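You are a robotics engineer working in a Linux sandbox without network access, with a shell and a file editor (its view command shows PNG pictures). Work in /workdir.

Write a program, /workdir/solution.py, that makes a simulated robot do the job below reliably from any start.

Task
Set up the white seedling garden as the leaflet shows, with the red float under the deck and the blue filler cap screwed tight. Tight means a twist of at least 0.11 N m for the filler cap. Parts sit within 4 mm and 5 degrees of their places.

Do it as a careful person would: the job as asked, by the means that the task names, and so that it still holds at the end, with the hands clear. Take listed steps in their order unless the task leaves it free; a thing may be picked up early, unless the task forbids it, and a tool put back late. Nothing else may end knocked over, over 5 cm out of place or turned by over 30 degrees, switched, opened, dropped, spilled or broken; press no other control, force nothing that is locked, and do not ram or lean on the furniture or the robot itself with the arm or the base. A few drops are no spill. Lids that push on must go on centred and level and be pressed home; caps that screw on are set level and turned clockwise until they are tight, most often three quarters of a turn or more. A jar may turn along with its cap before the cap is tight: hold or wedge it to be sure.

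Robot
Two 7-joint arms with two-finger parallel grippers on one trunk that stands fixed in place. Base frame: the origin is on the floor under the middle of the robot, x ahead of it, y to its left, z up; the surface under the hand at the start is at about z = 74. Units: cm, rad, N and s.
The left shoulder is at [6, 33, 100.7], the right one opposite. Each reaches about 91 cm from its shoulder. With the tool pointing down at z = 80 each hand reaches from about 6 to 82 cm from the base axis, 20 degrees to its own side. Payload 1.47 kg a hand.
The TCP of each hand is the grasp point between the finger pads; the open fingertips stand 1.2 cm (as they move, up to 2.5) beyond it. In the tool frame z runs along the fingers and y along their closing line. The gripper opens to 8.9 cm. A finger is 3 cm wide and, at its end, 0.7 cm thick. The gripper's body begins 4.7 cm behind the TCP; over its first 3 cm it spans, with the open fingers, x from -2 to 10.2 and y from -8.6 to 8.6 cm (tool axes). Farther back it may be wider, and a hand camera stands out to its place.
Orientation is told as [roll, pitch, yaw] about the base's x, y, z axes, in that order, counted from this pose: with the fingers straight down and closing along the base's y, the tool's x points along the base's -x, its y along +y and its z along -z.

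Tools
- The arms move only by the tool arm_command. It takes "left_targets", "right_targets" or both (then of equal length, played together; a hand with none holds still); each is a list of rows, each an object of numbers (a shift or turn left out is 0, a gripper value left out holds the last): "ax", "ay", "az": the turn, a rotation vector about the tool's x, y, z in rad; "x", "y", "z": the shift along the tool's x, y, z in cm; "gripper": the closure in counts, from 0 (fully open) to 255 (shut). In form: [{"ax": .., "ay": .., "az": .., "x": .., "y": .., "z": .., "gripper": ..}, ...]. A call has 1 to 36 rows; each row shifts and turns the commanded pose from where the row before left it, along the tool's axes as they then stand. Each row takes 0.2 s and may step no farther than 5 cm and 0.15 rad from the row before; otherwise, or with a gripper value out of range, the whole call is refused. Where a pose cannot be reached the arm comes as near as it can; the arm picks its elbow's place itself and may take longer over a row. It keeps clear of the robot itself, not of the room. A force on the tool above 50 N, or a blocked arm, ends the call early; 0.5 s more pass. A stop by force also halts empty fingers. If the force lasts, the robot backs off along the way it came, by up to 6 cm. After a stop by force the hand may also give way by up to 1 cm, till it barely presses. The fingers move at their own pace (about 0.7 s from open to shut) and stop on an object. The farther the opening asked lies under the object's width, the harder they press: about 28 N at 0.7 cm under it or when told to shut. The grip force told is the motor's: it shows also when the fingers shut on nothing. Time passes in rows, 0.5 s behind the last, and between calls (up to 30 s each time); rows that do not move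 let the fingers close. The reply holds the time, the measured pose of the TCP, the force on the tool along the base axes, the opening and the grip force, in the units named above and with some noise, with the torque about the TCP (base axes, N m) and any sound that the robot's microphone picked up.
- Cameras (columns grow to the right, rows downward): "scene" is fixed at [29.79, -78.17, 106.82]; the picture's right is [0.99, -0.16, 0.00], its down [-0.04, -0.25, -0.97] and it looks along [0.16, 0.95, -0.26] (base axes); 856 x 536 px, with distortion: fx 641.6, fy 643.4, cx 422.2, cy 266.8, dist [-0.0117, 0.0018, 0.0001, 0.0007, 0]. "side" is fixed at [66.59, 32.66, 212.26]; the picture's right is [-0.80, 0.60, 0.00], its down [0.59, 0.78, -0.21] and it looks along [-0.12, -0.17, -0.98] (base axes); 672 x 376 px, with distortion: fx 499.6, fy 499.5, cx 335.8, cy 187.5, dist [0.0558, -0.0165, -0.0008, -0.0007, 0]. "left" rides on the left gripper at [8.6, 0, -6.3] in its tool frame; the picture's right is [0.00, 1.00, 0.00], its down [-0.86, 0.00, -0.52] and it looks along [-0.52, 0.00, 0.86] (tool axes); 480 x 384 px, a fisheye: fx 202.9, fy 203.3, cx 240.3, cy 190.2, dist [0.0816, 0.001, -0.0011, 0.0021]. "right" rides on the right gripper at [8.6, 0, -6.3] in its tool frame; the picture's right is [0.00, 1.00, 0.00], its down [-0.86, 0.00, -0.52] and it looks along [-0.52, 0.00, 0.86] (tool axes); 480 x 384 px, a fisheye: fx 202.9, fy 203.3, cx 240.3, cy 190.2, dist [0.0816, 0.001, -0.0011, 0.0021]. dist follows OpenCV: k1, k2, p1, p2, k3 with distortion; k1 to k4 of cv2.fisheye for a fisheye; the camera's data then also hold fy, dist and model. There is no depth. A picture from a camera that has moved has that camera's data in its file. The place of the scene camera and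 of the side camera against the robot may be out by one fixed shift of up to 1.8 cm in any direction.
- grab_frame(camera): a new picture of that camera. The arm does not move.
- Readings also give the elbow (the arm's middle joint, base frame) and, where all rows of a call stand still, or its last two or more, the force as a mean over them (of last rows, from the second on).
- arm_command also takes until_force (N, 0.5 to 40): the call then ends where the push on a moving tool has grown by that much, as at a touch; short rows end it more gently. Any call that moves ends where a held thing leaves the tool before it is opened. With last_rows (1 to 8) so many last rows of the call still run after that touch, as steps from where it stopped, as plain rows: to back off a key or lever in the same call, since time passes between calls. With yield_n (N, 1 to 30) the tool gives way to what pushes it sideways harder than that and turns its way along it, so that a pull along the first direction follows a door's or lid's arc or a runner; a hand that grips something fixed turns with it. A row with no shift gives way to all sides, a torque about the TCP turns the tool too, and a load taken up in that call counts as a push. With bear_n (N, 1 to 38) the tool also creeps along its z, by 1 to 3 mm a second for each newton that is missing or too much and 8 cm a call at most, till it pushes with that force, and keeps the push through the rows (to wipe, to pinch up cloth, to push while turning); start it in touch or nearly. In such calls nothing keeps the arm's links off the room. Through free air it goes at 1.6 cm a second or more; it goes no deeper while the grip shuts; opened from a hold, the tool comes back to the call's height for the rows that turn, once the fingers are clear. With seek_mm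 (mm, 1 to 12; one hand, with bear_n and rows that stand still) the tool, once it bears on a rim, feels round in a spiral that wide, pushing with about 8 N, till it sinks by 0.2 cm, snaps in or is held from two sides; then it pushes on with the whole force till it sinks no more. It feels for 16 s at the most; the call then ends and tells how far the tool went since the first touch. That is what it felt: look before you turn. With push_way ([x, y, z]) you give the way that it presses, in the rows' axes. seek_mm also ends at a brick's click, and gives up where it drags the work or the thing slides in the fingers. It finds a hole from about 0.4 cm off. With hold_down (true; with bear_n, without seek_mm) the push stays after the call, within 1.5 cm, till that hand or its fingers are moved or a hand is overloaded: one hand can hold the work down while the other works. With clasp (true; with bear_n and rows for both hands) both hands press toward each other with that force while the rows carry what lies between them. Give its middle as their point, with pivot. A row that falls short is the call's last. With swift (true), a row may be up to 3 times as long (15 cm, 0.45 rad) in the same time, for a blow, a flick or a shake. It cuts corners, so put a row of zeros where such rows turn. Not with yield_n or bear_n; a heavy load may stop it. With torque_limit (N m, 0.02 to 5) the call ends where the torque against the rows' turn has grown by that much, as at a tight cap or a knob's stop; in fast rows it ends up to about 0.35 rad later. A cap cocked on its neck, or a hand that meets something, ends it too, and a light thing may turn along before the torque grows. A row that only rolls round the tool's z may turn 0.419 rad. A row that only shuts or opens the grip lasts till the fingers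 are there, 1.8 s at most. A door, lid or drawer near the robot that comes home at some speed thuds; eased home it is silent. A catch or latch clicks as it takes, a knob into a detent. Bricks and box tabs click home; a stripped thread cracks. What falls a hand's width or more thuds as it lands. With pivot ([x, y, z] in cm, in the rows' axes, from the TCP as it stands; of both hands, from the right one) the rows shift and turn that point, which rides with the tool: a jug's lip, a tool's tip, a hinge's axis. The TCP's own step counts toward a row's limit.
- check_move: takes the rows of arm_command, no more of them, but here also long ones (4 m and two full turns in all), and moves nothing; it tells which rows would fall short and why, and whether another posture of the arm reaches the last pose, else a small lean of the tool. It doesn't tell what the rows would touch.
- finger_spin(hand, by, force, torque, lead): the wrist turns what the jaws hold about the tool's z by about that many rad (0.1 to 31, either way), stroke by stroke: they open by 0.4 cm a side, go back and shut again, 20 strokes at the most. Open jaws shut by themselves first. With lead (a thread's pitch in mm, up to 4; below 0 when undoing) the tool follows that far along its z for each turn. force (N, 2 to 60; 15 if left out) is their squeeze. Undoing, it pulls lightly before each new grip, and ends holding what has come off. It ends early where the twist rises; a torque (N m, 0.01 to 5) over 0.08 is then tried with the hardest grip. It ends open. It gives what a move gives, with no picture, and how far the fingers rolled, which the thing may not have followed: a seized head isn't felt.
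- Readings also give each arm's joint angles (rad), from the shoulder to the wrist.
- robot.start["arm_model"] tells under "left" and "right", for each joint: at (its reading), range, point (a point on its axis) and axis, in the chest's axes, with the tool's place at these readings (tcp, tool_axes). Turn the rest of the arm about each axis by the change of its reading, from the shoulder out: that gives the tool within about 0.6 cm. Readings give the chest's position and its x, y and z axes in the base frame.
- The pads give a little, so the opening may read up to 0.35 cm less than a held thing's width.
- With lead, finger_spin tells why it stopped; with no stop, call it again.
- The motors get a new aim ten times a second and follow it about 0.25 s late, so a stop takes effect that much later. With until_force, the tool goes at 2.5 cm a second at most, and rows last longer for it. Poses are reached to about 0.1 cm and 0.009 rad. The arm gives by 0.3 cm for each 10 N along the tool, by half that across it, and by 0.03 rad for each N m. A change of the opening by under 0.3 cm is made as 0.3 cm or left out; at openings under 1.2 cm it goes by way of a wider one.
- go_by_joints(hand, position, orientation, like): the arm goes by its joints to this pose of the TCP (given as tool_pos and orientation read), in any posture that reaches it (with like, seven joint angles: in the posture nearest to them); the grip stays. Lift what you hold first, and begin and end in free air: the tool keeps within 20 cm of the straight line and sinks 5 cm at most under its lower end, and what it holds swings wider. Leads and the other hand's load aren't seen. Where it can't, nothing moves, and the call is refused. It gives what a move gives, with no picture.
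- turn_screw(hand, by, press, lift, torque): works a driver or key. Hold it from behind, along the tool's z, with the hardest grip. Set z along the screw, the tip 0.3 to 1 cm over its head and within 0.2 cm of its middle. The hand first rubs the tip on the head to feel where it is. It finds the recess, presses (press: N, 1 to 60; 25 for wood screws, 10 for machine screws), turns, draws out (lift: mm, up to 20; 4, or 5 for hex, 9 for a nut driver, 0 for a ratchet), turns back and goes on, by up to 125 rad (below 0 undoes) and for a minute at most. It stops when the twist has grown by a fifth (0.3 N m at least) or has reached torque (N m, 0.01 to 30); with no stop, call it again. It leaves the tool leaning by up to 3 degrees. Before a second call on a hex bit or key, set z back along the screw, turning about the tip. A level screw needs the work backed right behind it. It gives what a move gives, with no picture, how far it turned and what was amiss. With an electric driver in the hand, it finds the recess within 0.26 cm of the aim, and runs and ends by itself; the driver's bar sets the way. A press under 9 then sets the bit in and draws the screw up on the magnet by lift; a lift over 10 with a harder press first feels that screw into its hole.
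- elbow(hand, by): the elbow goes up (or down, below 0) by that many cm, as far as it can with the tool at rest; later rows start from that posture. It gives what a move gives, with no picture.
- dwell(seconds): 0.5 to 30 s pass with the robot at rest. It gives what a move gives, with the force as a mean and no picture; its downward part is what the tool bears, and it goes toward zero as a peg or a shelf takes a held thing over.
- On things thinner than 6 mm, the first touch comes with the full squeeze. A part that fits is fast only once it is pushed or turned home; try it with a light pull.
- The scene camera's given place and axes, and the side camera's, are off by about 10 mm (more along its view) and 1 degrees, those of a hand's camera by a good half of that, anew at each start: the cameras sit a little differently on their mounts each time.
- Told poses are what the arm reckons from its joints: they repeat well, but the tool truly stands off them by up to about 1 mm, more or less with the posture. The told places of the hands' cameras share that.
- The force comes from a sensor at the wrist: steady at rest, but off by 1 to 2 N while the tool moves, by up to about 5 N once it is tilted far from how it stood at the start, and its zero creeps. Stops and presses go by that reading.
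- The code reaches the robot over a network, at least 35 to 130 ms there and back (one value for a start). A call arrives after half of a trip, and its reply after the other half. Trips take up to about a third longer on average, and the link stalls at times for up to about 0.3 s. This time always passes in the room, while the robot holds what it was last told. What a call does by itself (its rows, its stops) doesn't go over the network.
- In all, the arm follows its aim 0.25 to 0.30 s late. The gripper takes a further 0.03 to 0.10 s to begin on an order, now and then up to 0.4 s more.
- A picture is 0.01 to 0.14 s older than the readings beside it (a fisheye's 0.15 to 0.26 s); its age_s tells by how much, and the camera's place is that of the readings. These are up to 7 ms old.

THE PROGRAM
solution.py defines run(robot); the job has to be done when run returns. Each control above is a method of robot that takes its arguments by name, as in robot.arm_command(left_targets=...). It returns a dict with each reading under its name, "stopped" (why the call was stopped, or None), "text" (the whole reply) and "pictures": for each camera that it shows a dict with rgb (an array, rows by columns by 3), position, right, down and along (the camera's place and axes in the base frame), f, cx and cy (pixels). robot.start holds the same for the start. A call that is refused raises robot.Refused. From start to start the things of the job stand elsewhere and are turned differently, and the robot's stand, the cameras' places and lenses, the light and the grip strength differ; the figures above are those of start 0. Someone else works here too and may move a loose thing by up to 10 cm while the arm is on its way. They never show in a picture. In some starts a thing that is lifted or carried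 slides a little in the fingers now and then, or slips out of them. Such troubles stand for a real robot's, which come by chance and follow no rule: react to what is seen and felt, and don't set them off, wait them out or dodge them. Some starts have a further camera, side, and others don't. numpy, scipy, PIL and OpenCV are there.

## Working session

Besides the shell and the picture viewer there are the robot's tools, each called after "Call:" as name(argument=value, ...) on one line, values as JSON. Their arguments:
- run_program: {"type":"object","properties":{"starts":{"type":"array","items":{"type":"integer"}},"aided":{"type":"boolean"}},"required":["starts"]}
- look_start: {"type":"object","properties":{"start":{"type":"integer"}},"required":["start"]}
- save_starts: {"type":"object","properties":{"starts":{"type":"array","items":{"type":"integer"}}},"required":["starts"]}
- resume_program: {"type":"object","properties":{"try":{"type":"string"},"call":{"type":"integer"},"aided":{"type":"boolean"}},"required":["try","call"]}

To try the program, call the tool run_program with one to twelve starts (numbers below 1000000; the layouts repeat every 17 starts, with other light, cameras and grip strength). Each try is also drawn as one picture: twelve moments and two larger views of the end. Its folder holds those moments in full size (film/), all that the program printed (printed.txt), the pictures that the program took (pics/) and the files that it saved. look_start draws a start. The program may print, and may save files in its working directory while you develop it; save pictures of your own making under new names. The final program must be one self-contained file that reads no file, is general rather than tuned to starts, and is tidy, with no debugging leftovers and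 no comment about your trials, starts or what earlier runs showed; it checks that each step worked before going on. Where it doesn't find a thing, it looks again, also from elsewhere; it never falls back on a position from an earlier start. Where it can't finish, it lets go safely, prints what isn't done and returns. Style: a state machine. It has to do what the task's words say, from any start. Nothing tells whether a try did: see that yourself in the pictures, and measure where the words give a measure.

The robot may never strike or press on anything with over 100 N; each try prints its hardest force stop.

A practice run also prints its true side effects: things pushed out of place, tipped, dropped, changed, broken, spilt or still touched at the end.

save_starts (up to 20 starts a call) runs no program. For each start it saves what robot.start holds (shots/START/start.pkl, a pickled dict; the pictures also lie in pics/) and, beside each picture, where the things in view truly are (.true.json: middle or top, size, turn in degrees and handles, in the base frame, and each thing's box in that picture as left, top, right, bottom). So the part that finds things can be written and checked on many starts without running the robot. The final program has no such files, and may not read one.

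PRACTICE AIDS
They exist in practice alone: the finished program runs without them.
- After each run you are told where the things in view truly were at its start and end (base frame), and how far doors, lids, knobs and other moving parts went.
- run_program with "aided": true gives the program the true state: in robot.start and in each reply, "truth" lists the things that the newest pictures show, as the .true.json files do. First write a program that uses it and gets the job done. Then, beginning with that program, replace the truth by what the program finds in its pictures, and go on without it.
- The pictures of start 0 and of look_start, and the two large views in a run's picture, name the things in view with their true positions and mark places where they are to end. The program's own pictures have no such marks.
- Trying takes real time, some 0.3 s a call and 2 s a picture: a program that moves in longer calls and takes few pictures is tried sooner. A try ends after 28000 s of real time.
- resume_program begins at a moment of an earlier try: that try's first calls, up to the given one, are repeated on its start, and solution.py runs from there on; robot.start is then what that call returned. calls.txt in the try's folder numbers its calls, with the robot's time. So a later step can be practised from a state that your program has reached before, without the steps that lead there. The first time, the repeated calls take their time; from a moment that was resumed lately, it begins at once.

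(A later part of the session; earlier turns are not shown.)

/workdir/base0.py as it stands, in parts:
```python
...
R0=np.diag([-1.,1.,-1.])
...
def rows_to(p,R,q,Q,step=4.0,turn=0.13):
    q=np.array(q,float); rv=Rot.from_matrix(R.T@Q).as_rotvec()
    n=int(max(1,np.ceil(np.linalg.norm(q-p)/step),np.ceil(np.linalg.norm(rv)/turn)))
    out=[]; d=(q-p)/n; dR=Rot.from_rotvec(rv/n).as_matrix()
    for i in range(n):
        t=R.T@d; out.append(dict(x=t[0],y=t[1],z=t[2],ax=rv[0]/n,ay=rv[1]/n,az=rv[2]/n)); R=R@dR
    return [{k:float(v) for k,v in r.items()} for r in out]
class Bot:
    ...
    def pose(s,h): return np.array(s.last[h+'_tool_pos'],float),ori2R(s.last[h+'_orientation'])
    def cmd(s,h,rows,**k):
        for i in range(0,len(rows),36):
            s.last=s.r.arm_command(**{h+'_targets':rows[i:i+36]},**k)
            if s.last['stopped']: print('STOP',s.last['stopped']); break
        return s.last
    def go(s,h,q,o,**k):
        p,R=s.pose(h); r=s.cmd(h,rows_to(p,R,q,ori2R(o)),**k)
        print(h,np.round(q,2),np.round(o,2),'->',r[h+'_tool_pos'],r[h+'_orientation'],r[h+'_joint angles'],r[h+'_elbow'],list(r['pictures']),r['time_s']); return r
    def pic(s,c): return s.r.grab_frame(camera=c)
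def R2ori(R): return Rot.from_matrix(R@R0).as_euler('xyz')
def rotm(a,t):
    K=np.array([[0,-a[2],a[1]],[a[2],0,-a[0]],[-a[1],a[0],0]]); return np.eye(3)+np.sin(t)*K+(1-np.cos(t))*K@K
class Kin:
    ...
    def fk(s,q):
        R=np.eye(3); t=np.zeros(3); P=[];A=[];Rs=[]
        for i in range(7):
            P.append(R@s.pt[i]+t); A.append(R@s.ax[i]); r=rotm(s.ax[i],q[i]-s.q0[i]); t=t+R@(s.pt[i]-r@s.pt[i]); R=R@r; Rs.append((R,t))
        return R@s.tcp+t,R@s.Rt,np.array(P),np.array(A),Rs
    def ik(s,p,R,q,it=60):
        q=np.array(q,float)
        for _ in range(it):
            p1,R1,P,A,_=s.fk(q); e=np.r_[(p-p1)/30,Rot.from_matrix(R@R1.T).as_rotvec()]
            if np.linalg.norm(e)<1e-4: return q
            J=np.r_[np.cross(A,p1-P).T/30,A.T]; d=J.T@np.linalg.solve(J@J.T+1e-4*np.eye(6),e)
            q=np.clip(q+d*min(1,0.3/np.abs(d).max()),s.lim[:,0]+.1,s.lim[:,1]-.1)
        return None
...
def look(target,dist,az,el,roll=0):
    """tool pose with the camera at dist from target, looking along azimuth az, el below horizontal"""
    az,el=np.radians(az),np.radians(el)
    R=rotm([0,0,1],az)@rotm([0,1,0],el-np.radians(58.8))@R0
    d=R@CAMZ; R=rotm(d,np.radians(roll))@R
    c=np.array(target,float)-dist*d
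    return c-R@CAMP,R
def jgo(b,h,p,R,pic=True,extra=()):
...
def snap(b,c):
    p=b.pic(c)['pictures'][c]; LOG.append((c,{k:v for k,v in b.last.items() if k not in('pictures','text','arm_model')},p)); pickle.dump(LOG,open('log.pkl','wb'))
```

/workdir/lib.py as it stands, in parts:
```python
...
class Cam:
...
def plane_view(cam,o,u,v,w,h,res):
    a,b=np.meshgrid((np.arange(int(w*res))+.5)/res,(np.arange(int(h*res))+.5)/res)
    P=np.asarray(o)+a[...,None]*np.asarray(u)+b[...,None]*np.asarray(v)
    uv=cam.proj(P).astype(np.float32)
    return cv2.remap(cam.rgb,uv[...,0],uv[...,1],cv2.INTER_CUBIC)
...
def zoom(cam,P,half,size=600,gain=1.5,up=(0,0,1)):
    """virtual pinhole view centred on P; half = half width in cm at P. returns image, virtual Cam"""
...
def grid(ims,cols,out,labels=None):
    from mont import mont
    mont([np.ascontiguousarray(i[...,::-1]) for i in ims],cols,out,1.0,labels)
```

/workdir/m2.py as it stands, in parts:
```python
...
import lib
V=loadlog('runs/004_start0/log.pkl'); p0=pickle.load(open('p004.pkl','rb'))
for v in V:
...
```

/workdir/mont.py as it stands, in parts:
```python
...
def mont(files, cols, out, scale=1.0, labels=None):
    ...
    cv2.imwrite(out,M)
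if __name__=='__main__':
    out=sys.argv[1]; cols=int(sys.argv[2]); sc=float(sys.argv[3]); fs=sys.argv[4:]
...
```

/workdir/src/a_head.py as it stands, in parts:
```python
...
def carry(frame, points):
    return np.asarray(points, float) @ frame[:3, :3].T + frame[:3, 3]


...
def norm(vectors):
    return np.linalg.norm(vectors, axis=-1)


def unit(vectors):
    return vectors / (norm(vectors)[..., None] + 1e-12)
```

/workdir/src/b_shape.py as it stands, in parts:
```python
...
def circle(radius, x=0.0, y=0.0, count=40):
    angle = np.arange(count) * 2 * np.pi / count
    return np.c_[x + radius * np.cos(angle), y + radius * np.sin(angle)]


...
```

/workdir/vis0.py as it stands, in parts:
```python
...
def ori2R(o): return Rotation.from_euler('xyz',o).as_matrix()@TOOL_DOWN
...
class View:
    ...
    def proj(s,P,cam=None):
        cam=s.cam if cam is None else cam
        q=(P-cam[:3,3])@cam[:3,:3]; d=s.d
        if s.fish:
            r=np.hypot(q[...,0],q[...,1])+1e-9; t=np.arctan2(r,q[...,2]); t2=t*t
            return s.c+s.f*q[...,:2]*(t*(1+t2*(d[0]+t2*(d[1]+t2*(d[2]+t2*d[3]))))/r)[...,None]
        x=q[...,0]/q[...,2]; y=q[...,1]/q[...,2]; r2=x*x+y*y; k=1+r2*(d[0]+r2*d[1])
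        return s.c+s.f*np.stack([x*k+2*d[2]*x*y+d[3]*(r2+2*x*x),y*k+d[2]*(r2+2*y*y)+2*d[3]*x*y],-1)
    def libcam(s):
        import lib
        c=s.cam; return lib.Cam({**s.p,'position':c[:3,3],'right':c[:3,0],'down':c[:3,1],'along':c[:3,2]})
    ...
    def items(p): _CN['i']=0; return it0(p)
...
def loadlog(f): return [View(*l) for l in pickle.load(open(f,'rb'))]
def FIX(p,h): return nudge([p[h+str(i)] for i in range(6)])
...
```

View /workdir/v/a.png

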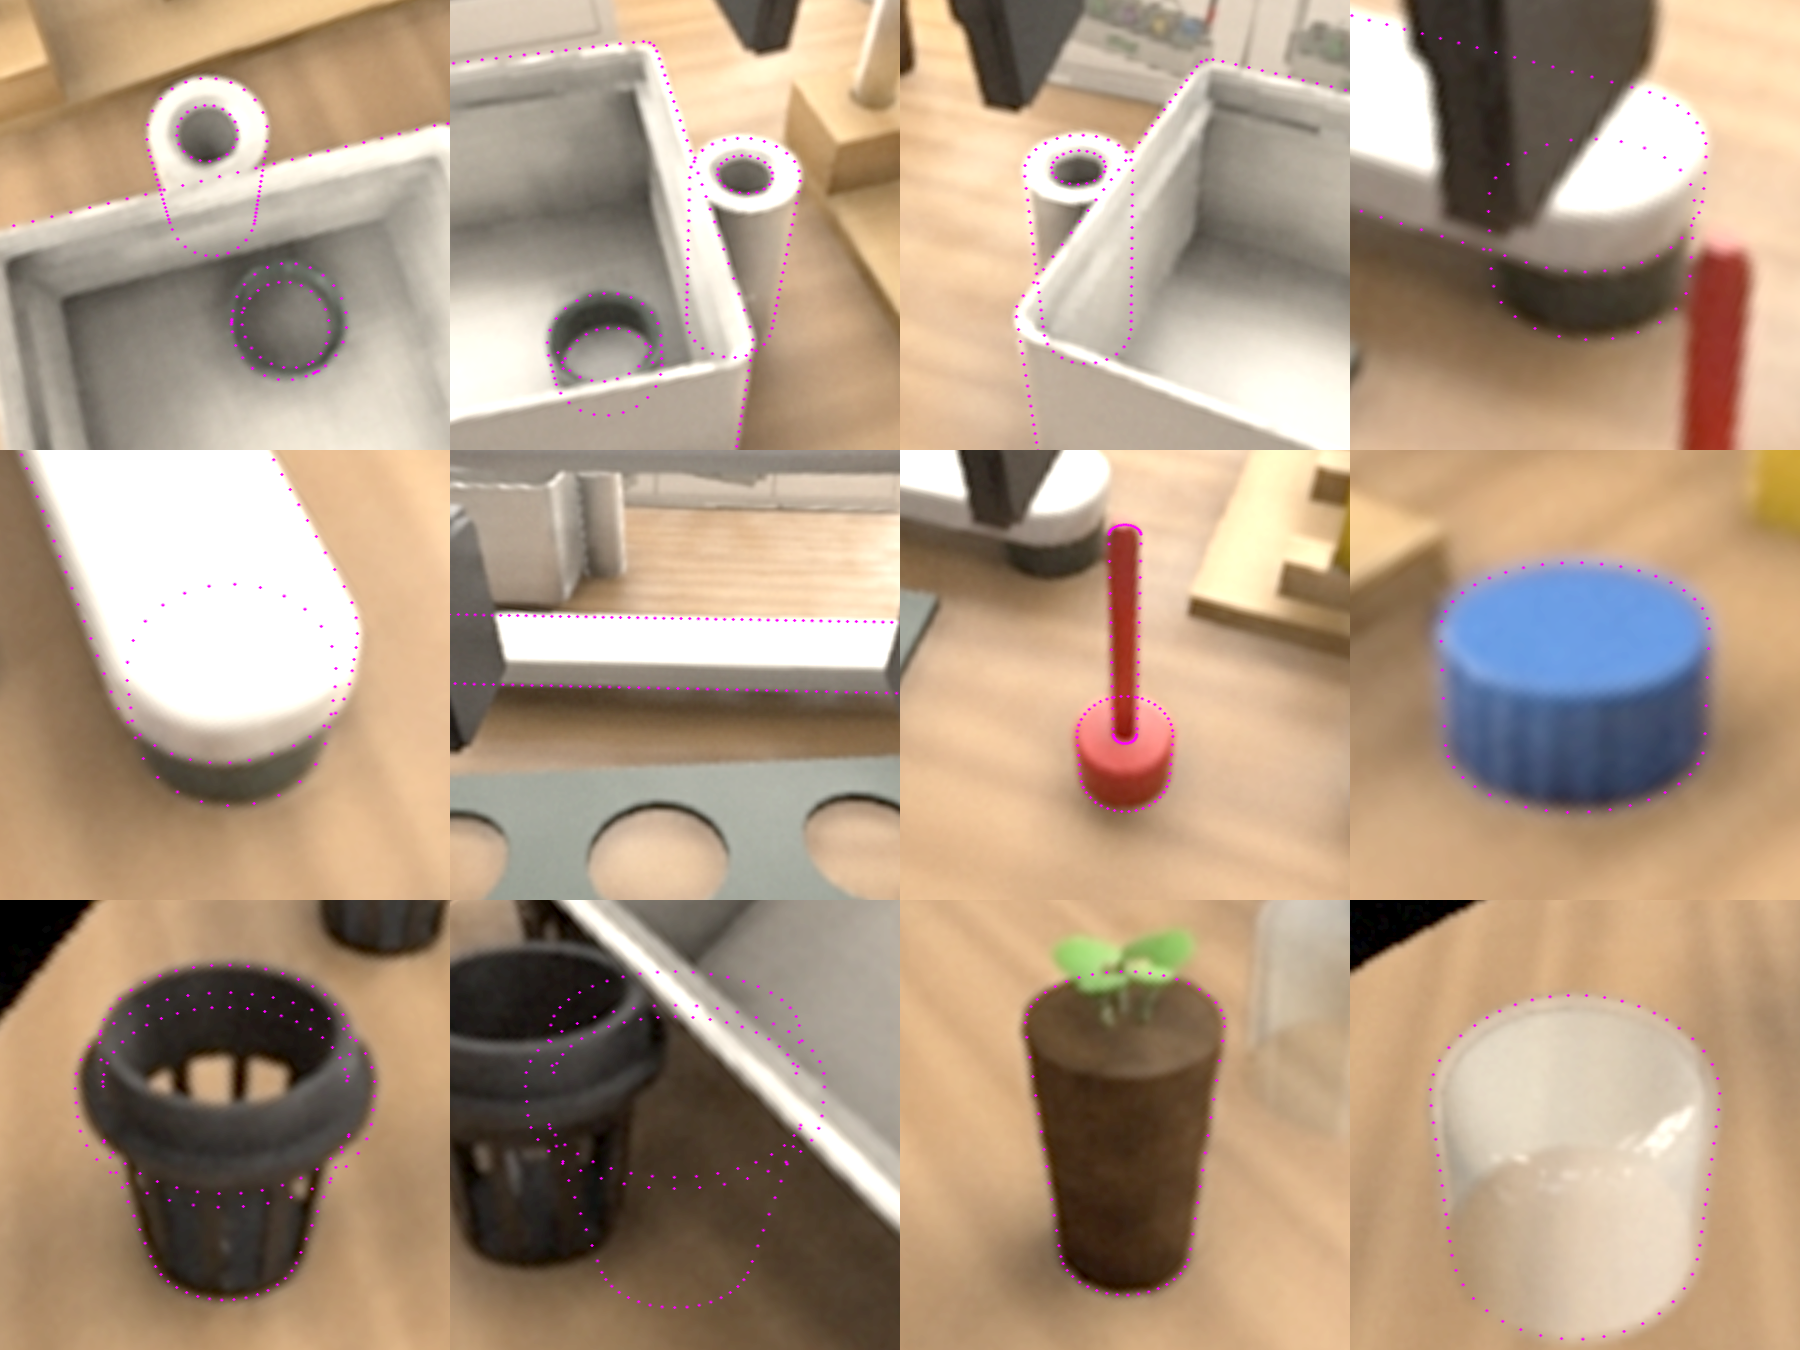

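```bash
cd /workdir
cat > m3.py <<'E'
from vis0 import *
import lib, base0
V=loadlog('runs/004_start0/log.pkl'); st=pickle.load(open('shots/0/start.pkl','rb'))
def spheres(k,q):
    p,R,P,A,_=k.fk(np.array(q)); S,E0,E,W,F=P[0],P[2],P[3],P[4],P[6]
    out=A[3]*k.side; a5=-A[4]*k.side; a6=A[5]*k.side; a3=unit(E0-S); a2=A[1]*k.side
    L=[(S+a2*6,5.5),(S+a3*10+a2*6,5.5),(S+a3*19,5),(E-out*4,5),(E-out*4-a3*7,5),(E+out*7,5),(E+out*7+a5*7+(W-E-a5*((W-E)@a5))*.6,4.5),(W-a5*20+out*3,4.3),(W-a5*13,4.3),(W-a5*5-a6*5,4.3),(W-a6*5,4.3),(W+a6*2,4.3),(p-R[:,2]*26,4.3),(p-R[:,2]*18,4.3)]
    return L
if __name__=='__main__':
  ims=[]
  for i,h in [(2,'left'),(1,'left'),(5,'right'),(11,'right'),(14,'right'),(23,'right')]:
    v=V[i]; k=base0.Kin(st,h); L=spheres(k,v.rd[h+'_joint angles']); c=v.libcam()
    im,vc=lib.zoom(c,(L[3][0]+L[-2][0])/2-[0,0,6],32,600,1.0); im=im.copy()
    for n,(P,r) in enumerate(L):
        u=vc.proj(P); cv2.circle(im,tuple(int(x) for x in u),int(r*vc.f/norm(P-vc.p)),(255,0,255),1); cv2.putText(im,str(n),tuple(int(x) for x in u),0,.4,(0,0,255))
    ims.append(im)
  lib.grid(ims,3,'v/a.png')
E
python3 m3.py
```

```text
(no output)
```

View /workdir/v/a.png

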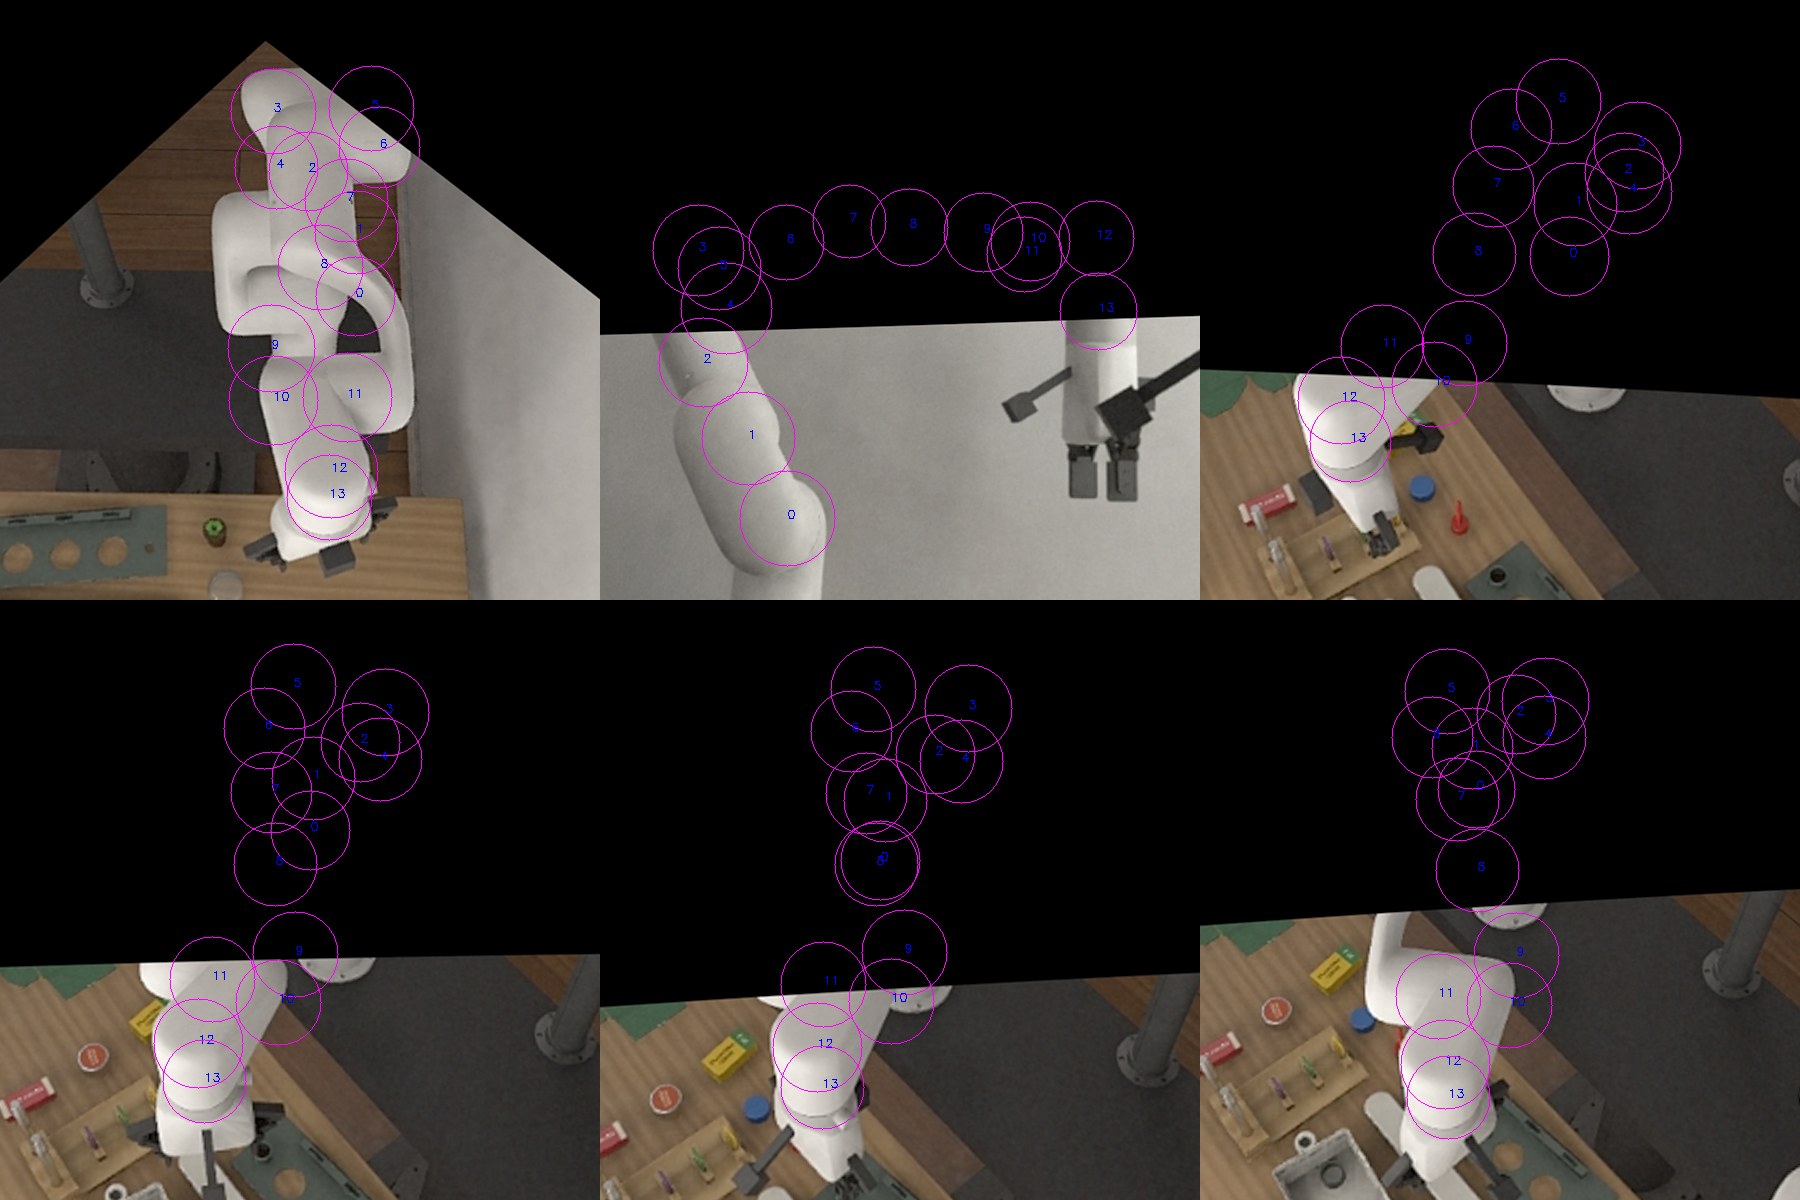

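```bash
cd /workdir; cat base0.py > solution.py; cat >> solution.py <<'E'
def run(robot):
    b=Bot(robot); k=Kin(robot.start,'left')
    Y=lambda d:rotm([0,0,1],np.radians(d))@R0
    def jq(q):
        p,R,*_=k.fk(np.array(q)); b.last=robot.go_by_joints(hand='left',position=[float(x) for x in p],orientation=[float(x) for x in R2ori(R)],like=[float(x) for x in q]); print('at',b.last['left_joint angles'],b.last['stopped'])
    jgo(b,'left',[50,15,105],Y(0),pic=False)
    for g in (0,110,235):
        b.cmd('left',[{'gripper':g}])
        jgo(b,'right',*look([50,15,112],24,90,20))
    jgo(b,'left',[50,15,105],Y(90),pic=False)
    for g in (0,110,235):
        b.cmd('left',[{'gripper':g}])
        jgo(b,'right',*look([50,15,112],26,90,20))
    jgo(b,'right',*look([30,25,122],42,90,10))
    jgo(b,'right',[45,-35,105],Y(-60),pic=False)
    def creep(tag,n=30,**kw):
        for i in range(4):
            p,R=b.pose('left'); t=R.T@np.array([0,.25,0])
            r=b.cmd('left',[dict(x=float(t[0]),y=float(t[1]),z=float(t[2]))]*n,**kw)
            if r['stopped']: break
        print(tag,r['left_tool_pos'],r['left_orientation'],r['left_joint angles'],r['left_wrist_force'],r['left_gripper_width']); snap(b,'side')
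        p,R=b.pose('left'); b.cmd('left',rows_to(p,R,p-[0,8,0],R))
    jq(k.ik(np.array([55,38,95.]),Y(30),[0,.3,0,1.5,0,1.2,-2.4])); creep('A')
    jq(k.ik(np.array([72,38,85.]),Y(30),[0,.8,0,1.2,0,1.2,-2.4])); creep('B')
    jq(k.ik(np.array([55,42,90.]),rotm([1,0,0],.9)@Y(90),[0.6,.5,-.9,1.5,0,1.2,-1.4])); creep('C',until_force=3)
    jq(k.ik(np.array([45,38,95.]),Y(30),[0.8,.3,-.9,1.5,0,1.2,-2.4])); creep('D')
    jq([0.682, -0.41, -0.124, 2.098, -0.049, 1.456, -2.532]); creep('E')
E
```

```text
(no output)
```

Call:
run_program(starts=[0])

```text
start 0: the program ran to its end; ended at 143 s after 60 calls; force stops 1, the hardest at 54 N; side effects: pressed on wall right with the arm or base; picture: runs/005_start0/film.png
truly, at the start (base frame, cm): garden tank middle [57.1, -2.5, 77.5], turned 82.0 degrees; level float middle [35.6, -22.7, 78.1], turned -84.0 degrees; garden deck middle [33.3, -1.2, 75.1], turned -85.0 degrees; net cup middle [55.5, 36.4, 76.5], turned -81.0 degrees; seedling plug middle [31.8, 20.7, 76.6], turned -78.0 degrees; clear dome middle [39.5, 22.6, 76.3], turned 67.0 degrees; kale marker middle [47.8, -28.1, 77.5], turned -93.0 degrees; net cup middle [49.4, 26.0, 76.5], turned 179.0 degrees; seedling plug middle [62.0, 40.7, 76.6], turned 84.0 degrees; clear dome middle [62.8, 34.4, 76.3], turned 95.0 degrees; basil marker middle [52.8, -28.4, 77.5], turned -93.0 degrees; net cup middle [57.2, 26.1, 76.5], turned -52.0 degrees; seedling plug middle [71.7, 27.9, 76.6], turned 22.0 degrees; clear dome middle [59.0, 48.3, 76.3], turned 87.0 degrees; chard marker middle [42.9, -27.9, 77.5], turned -93.0 degrees; lamp post middle [59.6, -26.0, 83.5], turned -93.0 degrees
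truly, at the end (base frame, cm): garden tank middle [57.1, -2.5, 77.5], turned 82.0 degrees; level float middle [35.6, -22.7, 78.1], turned -84.0 degrees; garden deck middle [33.3, -1.2, 75.1], turned -85.0 degrees; net cup middle [55.5, 36.4, 76.5], turned -81.0 degrees; seedling plug middle [31.8, 20.7, 76.6], turned -78.0 degrees; clear dome middle [39.5, 22.6, 76.3], turned 67.0 degrees; kale marker middle [47.8, -28.1, 77.5], turned -93.0 degrees; net cup middle [49.4, 26.0, 76.5], turned 179.0 degrees; seedling plug middle [62.0, 40.7, 76.6], turned 84.0 degrees; clear dome middle [62.8, 34.4, 76.3], turned 95.0 degrees; basil marker middle [52.8, -28.4, 77.5], turned -93.0 degrees; net cup middle [57.2, 26.1, 76.5], turned -52.0 degrees; seedling plug middle [71.7, 27.9, 76.6], turned 22.0 degrees; clear dome middle [59.0, 48.3, 76.3], turned 87.0 degrees; chard marker middle [42.9, -27.9, 77.5], turned -93.0 degrees; lamp post middle [59.6, -26.0, 83.5], turned -93.0 degrees
[-0.03 -0.    0.04] dq [ 0.04 -0.   -0.04  0.01  0.01 -0.   -0.  ] None 5.9
right [ 50.    3.1 120.7] [-0.04  0.01  0.02] dq [ 0.04 -0.   -0.04  0.01  0.01 -0.   -0.  ] None 1.0
right [ 50.    3.1 120.7] [-0.04  0.01  0.02] dq [ 0.04 -0.   -0.04  0.01  0.01 -0.   -0.  ] None 1.0
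left [ 50  15 105] [ 0.01  0.01 -0.04] dq [ 0. -0. -0.  0. -0. -0. -0.] None 2.9
right [ 50.    1.3 121.4] [ 0.01 -0.04 -0.01] dq [ 0.08 -0.   -0.09  0.01  0.01 -0.   -0.01] None 1.1
right [ 50.    1.3 121.4] [ 0.02 -0.05  0.02] dq [ 0.08 -0.   -0.09  0.    0.01 -0.   -0.01] None 0.9
right [ 50.    1.3 121.4] [ 0.01 -0.04  0.02] dq [ 0.08 -0.   -0.09  0.    0.01 -0.   -0.01] None 0.9
right [ 30.   -5.9 131.7] [-0.06 -0.02 -0.07] dq [-0.02 -0.    0.01  0.    0.01  0.   -0.01] None 1.9
right [ 45 -35 105] [-0.01  0.05  0.02] dq [ 0.04  0.   -0.04 -0.   -0.01  0.    0.01] None 5.7
at [-0.066, 0.094, -0.038, 1.979, 0.005, 1.072, -2.726] None
STOP stopped in row 21 (left hand): the force on the tool passed its limit at 54 N (the readings are from after the stop); the commanded pose is now the measured one
A [54.66, 54.9, 94.83] [0.054, -0.039, 0.559] [-0.515, 0.206, 0.124, 1.848, -0.098, 1.061, -2.929] [-0.2, -0.7, -0.2] 0.25
at [-0.113, 0.789, 0.061, 1.236, -0.049, 1.121, -2.669] None
STOP stopped in row 6 (left hand): the arm was blocked (forearm on something outside); the commanded pose is now the measured one
B [72.49, 53.02, 85.12] [-0.007, 0.0, 0.508] [-0.326, 0.951, 0.063, 0.949, -0.047, 1.241, -2.909] [0.2, -0.5, 0.2] 0.25
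at [1.054, 0.483, -0.993, 2.077, -0.611, 0.981, -1.08] None
STOP stopped in row 29 (left hand): the force on the tool changed by as much as was asked; the commanded pose now lies on the row's line, as far along as the tool got
C [54.98, 56.62, 90.04] [0.0, -0.902, 1.567] [0.785, 0.515, -1.065, 2.11, -0.714, 0.705, -1.208] [-1.7, -0.9, 0.4] 0.25
at [0.878, -0.401, -0.918, 2.325, -0.356, 1.096, -2.456] None
STOP stopped in row 4 (left hand): the arm was blocked (forearm on something outside); the commanded pose is now the measured one
D [44.85, 52.33, 94.92] [0.002, 0.003, 0.492] [0.881, -0.328, -1.248, 2.185, -0.353, 1.096, -2.833] [-0.1, 1.1, -0.4] 0.25
at [0.681, -0.412, -0.12, 2.1, -0.052, 1.456, -2.527] None
STOP stopped in row 19 (left hand): the arm was blocked (forearm on something outside); the commanded pose is now the measured one
E [36.7, 42.28, 108.01] [0.031, 0.017, 0.054] [0.696, -0.724, -0.648, 2.176, -0.438, 1.606, -2.909] [0.1, -0.4, 0.1] 0.25
```

```bash
cd /workdir; cat > m3.py <<'E'
from vis0 import *
import lib, base0
V=loadlog('runs/005_start0/log.pkl'); st=pickle.load(open('shots/0/start.pkl','rb')); p0=pickle.load(open('p004.pkl','rb'))
def spheres(k,q):
    p,R,P,A,_=k.fk(np.array(q)); S,E0,E,W,F=P[0],P[2],P[3],P[4],P[6]
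    out=A[3]*k.side; a5=-A[4]*k.side; a6=A[5]*k.side; a3=unit(E0-S); a2=A[1]*k.side
    L=[(S-a2*6.5,5.5),(S+a3*10-a2*6.5,5.5),(S+a3*19,5),(E-out*3,5),(E-out*3-a3*7,5),(E+out*7.5,5),(W-a5*27+out*7.5,4.5),(W-a5*27,4.5),(W-a5*17,4.3),(W-a5*7+a6*6,4),(W+a6*5.5,4.5),(W-a6*1.5,4.5),(p-R[:,2]*26,4.3),(p-R[:,2]*18,4.3)]
    return L
k=base0.Kin(st,'left')
for n,q in dict(A=[-0.515, 0.206, 0.124, 1.848, -0.098, 1.061, -2.929],B=[-0.326, 0.951, 0.063, 0.949, -0.047, 1.241, -2.909],C=[0.785, 0.515, -1.065, 2.11, -0.714, 0.705, -1.208],D=[0.881, -0.328, -1.248, 2.185, -0.353, 1.096, -2.833],E=[0.696, -0.724, -0.648, 2.176, -0.438, 1.606, -2.909],s18=[0.682, -0.41, -0.124, 2.098, -0.049, 1.456, -2.532]).items():
    print(n,np.round([P[1]+r for P,r in spheres(k,q)],1))
ims=[]
for i in (0,2,3,4,5,6):
    v=V[i]; v.fix=FIX(p0,'right'); c=v.libcam(); T=pose(v.rd['left_tool_pos'],ori2R(v.rd['left_orientation']))
    if i<6:
        ax=T[:3,0] if i<3 else T[:3,1]
        im=lib.plane_view(c,carry(T,[0,0,-21])-ax*14,ax,T[:3,2],28,25,22); im=(255*np.clip(im/200,0,1)**.6).astype(np.uint8).copy()
        for x in range(-14,15,2): cv2.line(im,((x+14)*22,0),((x+14)*22,550),(255,0,0) if x==0 else (0,160,255) if x%10==0 else (150,200,150),1)
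        for z in range(-20,5,2): cv2.line(im,(0,(z+21)*22),(616,(z+21)*22),(255,0,0) if z==0 else (0,160,255) if z%10==0 else (150,200,150),1)
    else:
        L=spheres(k,v.rd['left_joint angles']); im,vc=lib.zoom(c,(L[3][0]+L[-2][0])/2-[0,0,6],32,550,1.0); im=im.copy()
        for n,(P,r) in enumerate(L):
            u=vc.proj(P); cv2.circle(im,tuple(int(x) for x in u),int(r*vc.f/norm(P-vc.p)),(255,0,255),1); cv2.putText(im,str(n),tuple(int(x) for x in u),0,.4,(0,0,255))
    ims.append(im)
lib.grid(ims,3,'v/a.png')
E
python3 m3.py
```

```text
A [32.8 33.9 39.9 40.1 39.4 49.8 53.2 46.3 49.4 58.  60.4 53.8 57.5 58. ]
B [32.3 35.  43.  43.4 41.6 53.5 55.9 48.7 51.1 59.1 60.9 54.1 57.5 57.4]
C [33.9 30.4 31.4 26.8 29.3 36.1 37.8 31.2 35.6 43.3 46.7 42.6 40.6 46.8]
D [34.4 36.8 42.7 44.5 42.8 53.9 57.8 51.1 52.5 59.7 60.9 54.  56.6 56.7]
E [33.5 37.8 46.1 48.2 45.2 57.6 58.9 52.2 50.2 54.  52.8 45.9 45.8 46.1]
s18 [33.5 36.  42.8 40.3 38.6 49.2 44.6 38.3 32.7 32.  28.3 22.5 19.4 19.4]
```

View /workdir/v/a.png

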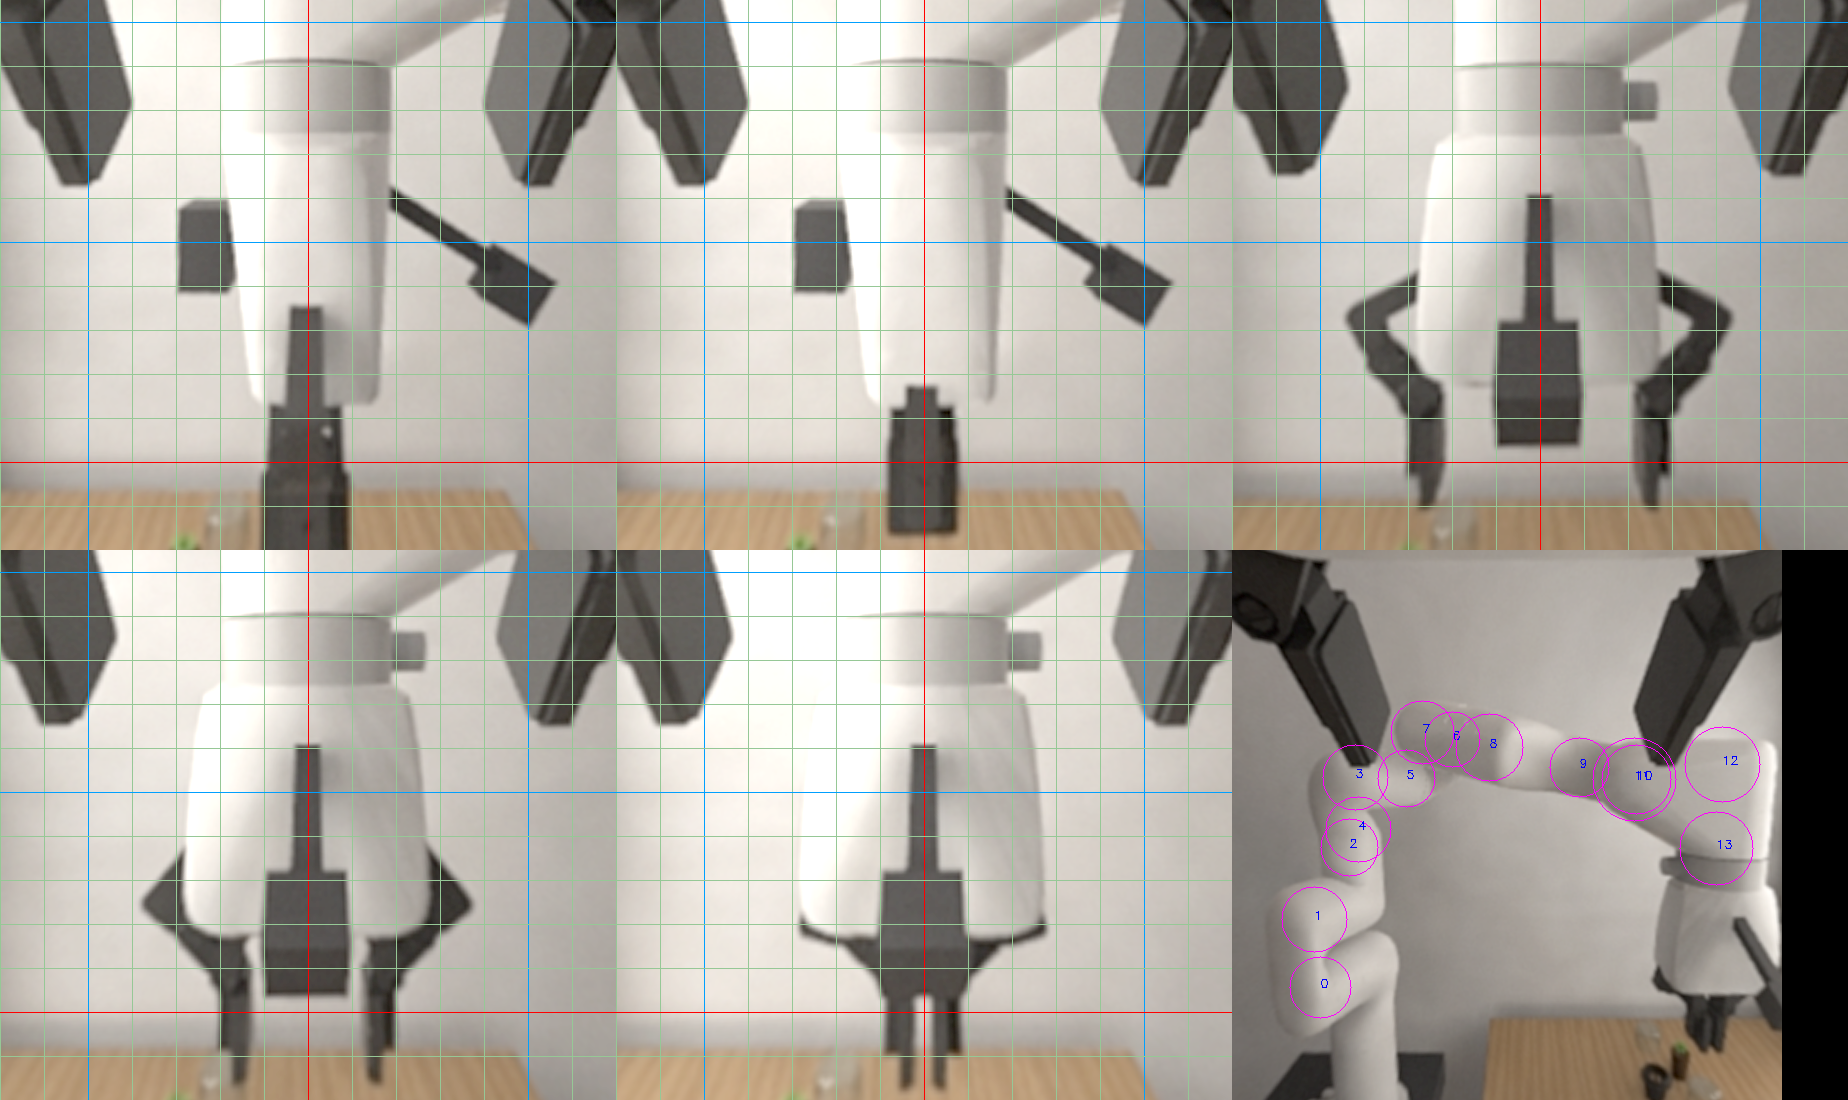

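Call:
save_starts(starts=[17,19,20,21,22,23,24,25,26,27,28,29,30,31,32,33,34,35,36,37])

```text
shots/17: start.pkl, pics/000_scene.true.json, pics/000_right.true.json, pics/000_left.true.json, pics/000_side.true.json
shots/19: start.pkl, pics/000_scene.true.json, pics/000_right.true.json, pics/000_left.true.json, pics/000_side.true.json
shots/20: start.pkl, pics/000_scene.true.json, pics/000_right.true.json, pics/000_left.true.json, pics/000_side.true.json
shots/21: start.pkl, pics/000_scene.true.json, pics/000_right.true.json, pics/000_left.true.json, pics/000_side.true.json
shots/22: start.pkl, pics/000_scene.true.json, pics/000_right.true.json, pics/000_left.true.json, pics/000_side.true.json
shots/23: start.pkl, pics/000_scene.true.json, pics/000_right.true.json, pics/000_left.true.json, pics/000_side.true.json
shots/24: start.pkl, pics/000_scene.true.json, pics/000_right.true.json, pics/000_left.true.json, pics/000_side.true.json
shots/25: start.pkl, pics/000_scene.true.json, pics/000_right.true.json, pics/000_left.true.json, pics/000_side.true.json
shots/26: start.pkl, pics/000_scene.true.json, pics/000_right.true.json, pics/000_left.true.json, pics/000_side.true.json
shots/27: start.pkl, pics/000_scene.true.json, pics/000_right.true.json, pics/000_left.true.json, pics/000_side.true.json
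shots/28: start.pkl, pics/000_scene.true.json, pics/000_right.true.json, pics/000_left.true.json, pics/000_side.true.json
shots/29: start.pkl, pics/000_scene.true.json, pics/000_right.true.json, pics/000_left.true.json, pics/000_side.true.json
shots/30: start.pkl, pics/000_scene.true.json, pics/000_right.true.json, pics/000_left.true.json, pics/000_side.true.json
shots/31: start.pkl, pics/000_scene.true.json, pics/000_right.true.json, pics/000_left.true.json, pics/000_side.true.json
shots/32: start.pkl, pics/000_scene.true.json, pics/000_right.true.json, pics/000_left.true.json, pics/000_side.true.json
shots/33: start.pkl, pics/000_scene.true.json, pics/000_right.true.json, pics/000_left.true.json, pics/000_side.true.json
shots/34: start.pkl, pics/000_scene.true.json, pics/000_right.true.json, pics/000_left.true.json, pics/000_side.true.json
shots/35: start.pkl, pics/000_scene.true.json, pics/000_right.true.json, pics/000_left.true.json, pics/000_side.true.json
shots/36: start.pkl, pics/000_scene.true.json, pics/000_right.true.json, pics/000_left.true.json, pics/000_side.true.json
shots/37: start.pkl, pics/000_scene.true.json, pics/000_right.true.json, pics/000_left.true.json, pics/000_side.true.json
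```

```bash
cd /workdir; cat > c1.py <<'E'
from lib import *
import os
S={}
def truth(i):
    T={}
    for f in glob.glob(f'shots/{i}/pics/*.true.json'):
        for t in json.load(open(f))['things']: T[(t['name'],tuple(t['centre']))]=t
    return list(T.values())
if __name__=='__main__':
  from mont import mont
  ims=[]
  for i in sorted(int(x) for x in os.listdir('shots')):
    d=pickle.load(open(f'shots/{i}/start.pkl','rb')); T=truth(i)
    tank=[t for t in T if t['name']=='garden tank'][0]['centre']
    row=[]
    for h in ('left','right'):
        c=Cam(d['pictures'][h]); o=plane_view(c,[tank[0]+5,tank[1]+50,74],[0,-1,0],[-1,0,0],95,35,2).reshape(-1,3).astype(float)
        L=np.log(o+6); w=(L[:,0]-L[:,2]>.35)&(L[:,1]>L[:,2]+.1); m=np.median(o[w],0); lm=np.log(m+6)
        row.append((m.astype(int).tolist(),round(lm[0]-lm[1],2),round(lm[1]-lm[2],2)))
    if i%2==0: print(i,row,sorted({t['foot_top_z'][0] for t in T}),list(d['pictures']))
    if i>=17 and len(ims)<12: ims.append(d['pictures']['right']['rgb'][::-1,::-1,::-1].copy())
  mont(ims,4,'v/a.png',1.0)
E
python3 c1.py | sed 's/np.float64//g'
```

```text
0 [([109, 79, 52], (0.3), (0.38)), ([128, 94, 63], (0.29), (0.37))] [74.0, 75.0, 75.2] ['scene', 'right', 'left', 'side']
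2 [([137, 102, 70], (0.28), (0.35)), ([138, 109, 76], (0.22), (0.34))] [74.0, 75.0, 75.2] ['scene', 'right', 'left', 'side']
4 [([128, 94, 63], (0.29), (0.37)), ([145, 106, 70], (0.3), (0.39))] [74.0, 75.0, 75.2] ['scene', 'right', 'left', 'side']
6 [([127, 97, 65], (0.26), (0.37)), ([152, 112, 74], (0.29), (0.39))] [74.0, 75.0, 75.2] ['scene', 'right', 'left', 'side']
8 [([130, 97, 63], (0.28), (0.4)), ([119, 89, 55], (0.27), (0.44))] [74.0, 75.0, 75.2] ['scene', 'right', 'left', 'side']
10 [([131, 101, 65], (0.25), (0.41)), ([169, 129, 82], (0.26), (0.43))] [74.0, 75.0, 75.2] ['scene', 'right', 'left', 'side']
12 [([152, 116, 76], (0.26), (0.4)), ([163, 129, 86], (0.22), (0.38))] [74.0, 75.0, 75.2] ['scene', 'right', 'left', 'side']
14 [([160, 120, 80], (0.28), (0.38)), ([191, 139, 90], (0.31), (0.41))] [74.0, 75.0, 75.2] ['scene', 'right', 'left', 'side']
16 [([117, 92, 62], (0.23), (0.37)), ([135, 102, 67], (0.27), (0.39))] [74.0, 75.0, 75.2] ['scene', 'right', 'left', 'side']
20 [([136, 101, 64], (0.28), (0.42)), ([194, 142, 92], (0.3), (0.41))] [74.0, 75.0, 75.2] ['scene', 'right', 'left', 'side']
22 [([135, 105, 72], (0.24), (0.35)), ([153, 114, 76], (0.28), (0.38))] [74.0, 75.0, 75.2] ['scene', 'right', 'left', 'side']
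24 [([132, 96, 63], (0.3), (0.39)), ([139, 105, 70], (0.27), (0.38))] [74.0, 75.0, 75.2] ['scene', 'right', 'left', 'side']
26 [([118, 86, 55], (0.3), (0.41)), ([139, 100, 64], (0.31), (0.41))] [74.0, 75.0, 75.2] ['scene', 'right', 'left', 'side']
28 [([148, 113, 78], (0.26), (0.34)), ([166, 129, 90], (0.24), (0.34))] [74.0, 75.0, 75.2] ['scene', 'right', 'left', 'side']
30 [([118, 96, 68], (0.2), (0.32)), ([174, 128, 83], (0.3), (0.41))] [74.0, 75.0, 75.2] ['scene', 'right', 'left', 'side']
32 [([147, 105, 67], (0.32), (0.42)), ([185, 136, 88], (0.3), (0.41))] [74.0, 75.0, 75.2] ['scene', 'right', 'left', 'side']
34 [([136, 98, 62], (0.31), (0.42)), ([134, 101, 65], (0.27), (0.41))] [74.0, 75.0, 75.2] ['scene', 'right', 'left', 'side']
36 [([143, 107, 70], (0.28), (0.4)), ([172, 131, 91], (0.26), (0.35))] [74.0, 75.0, 75.2] ['scene', 'right', 'left', 'side']
```

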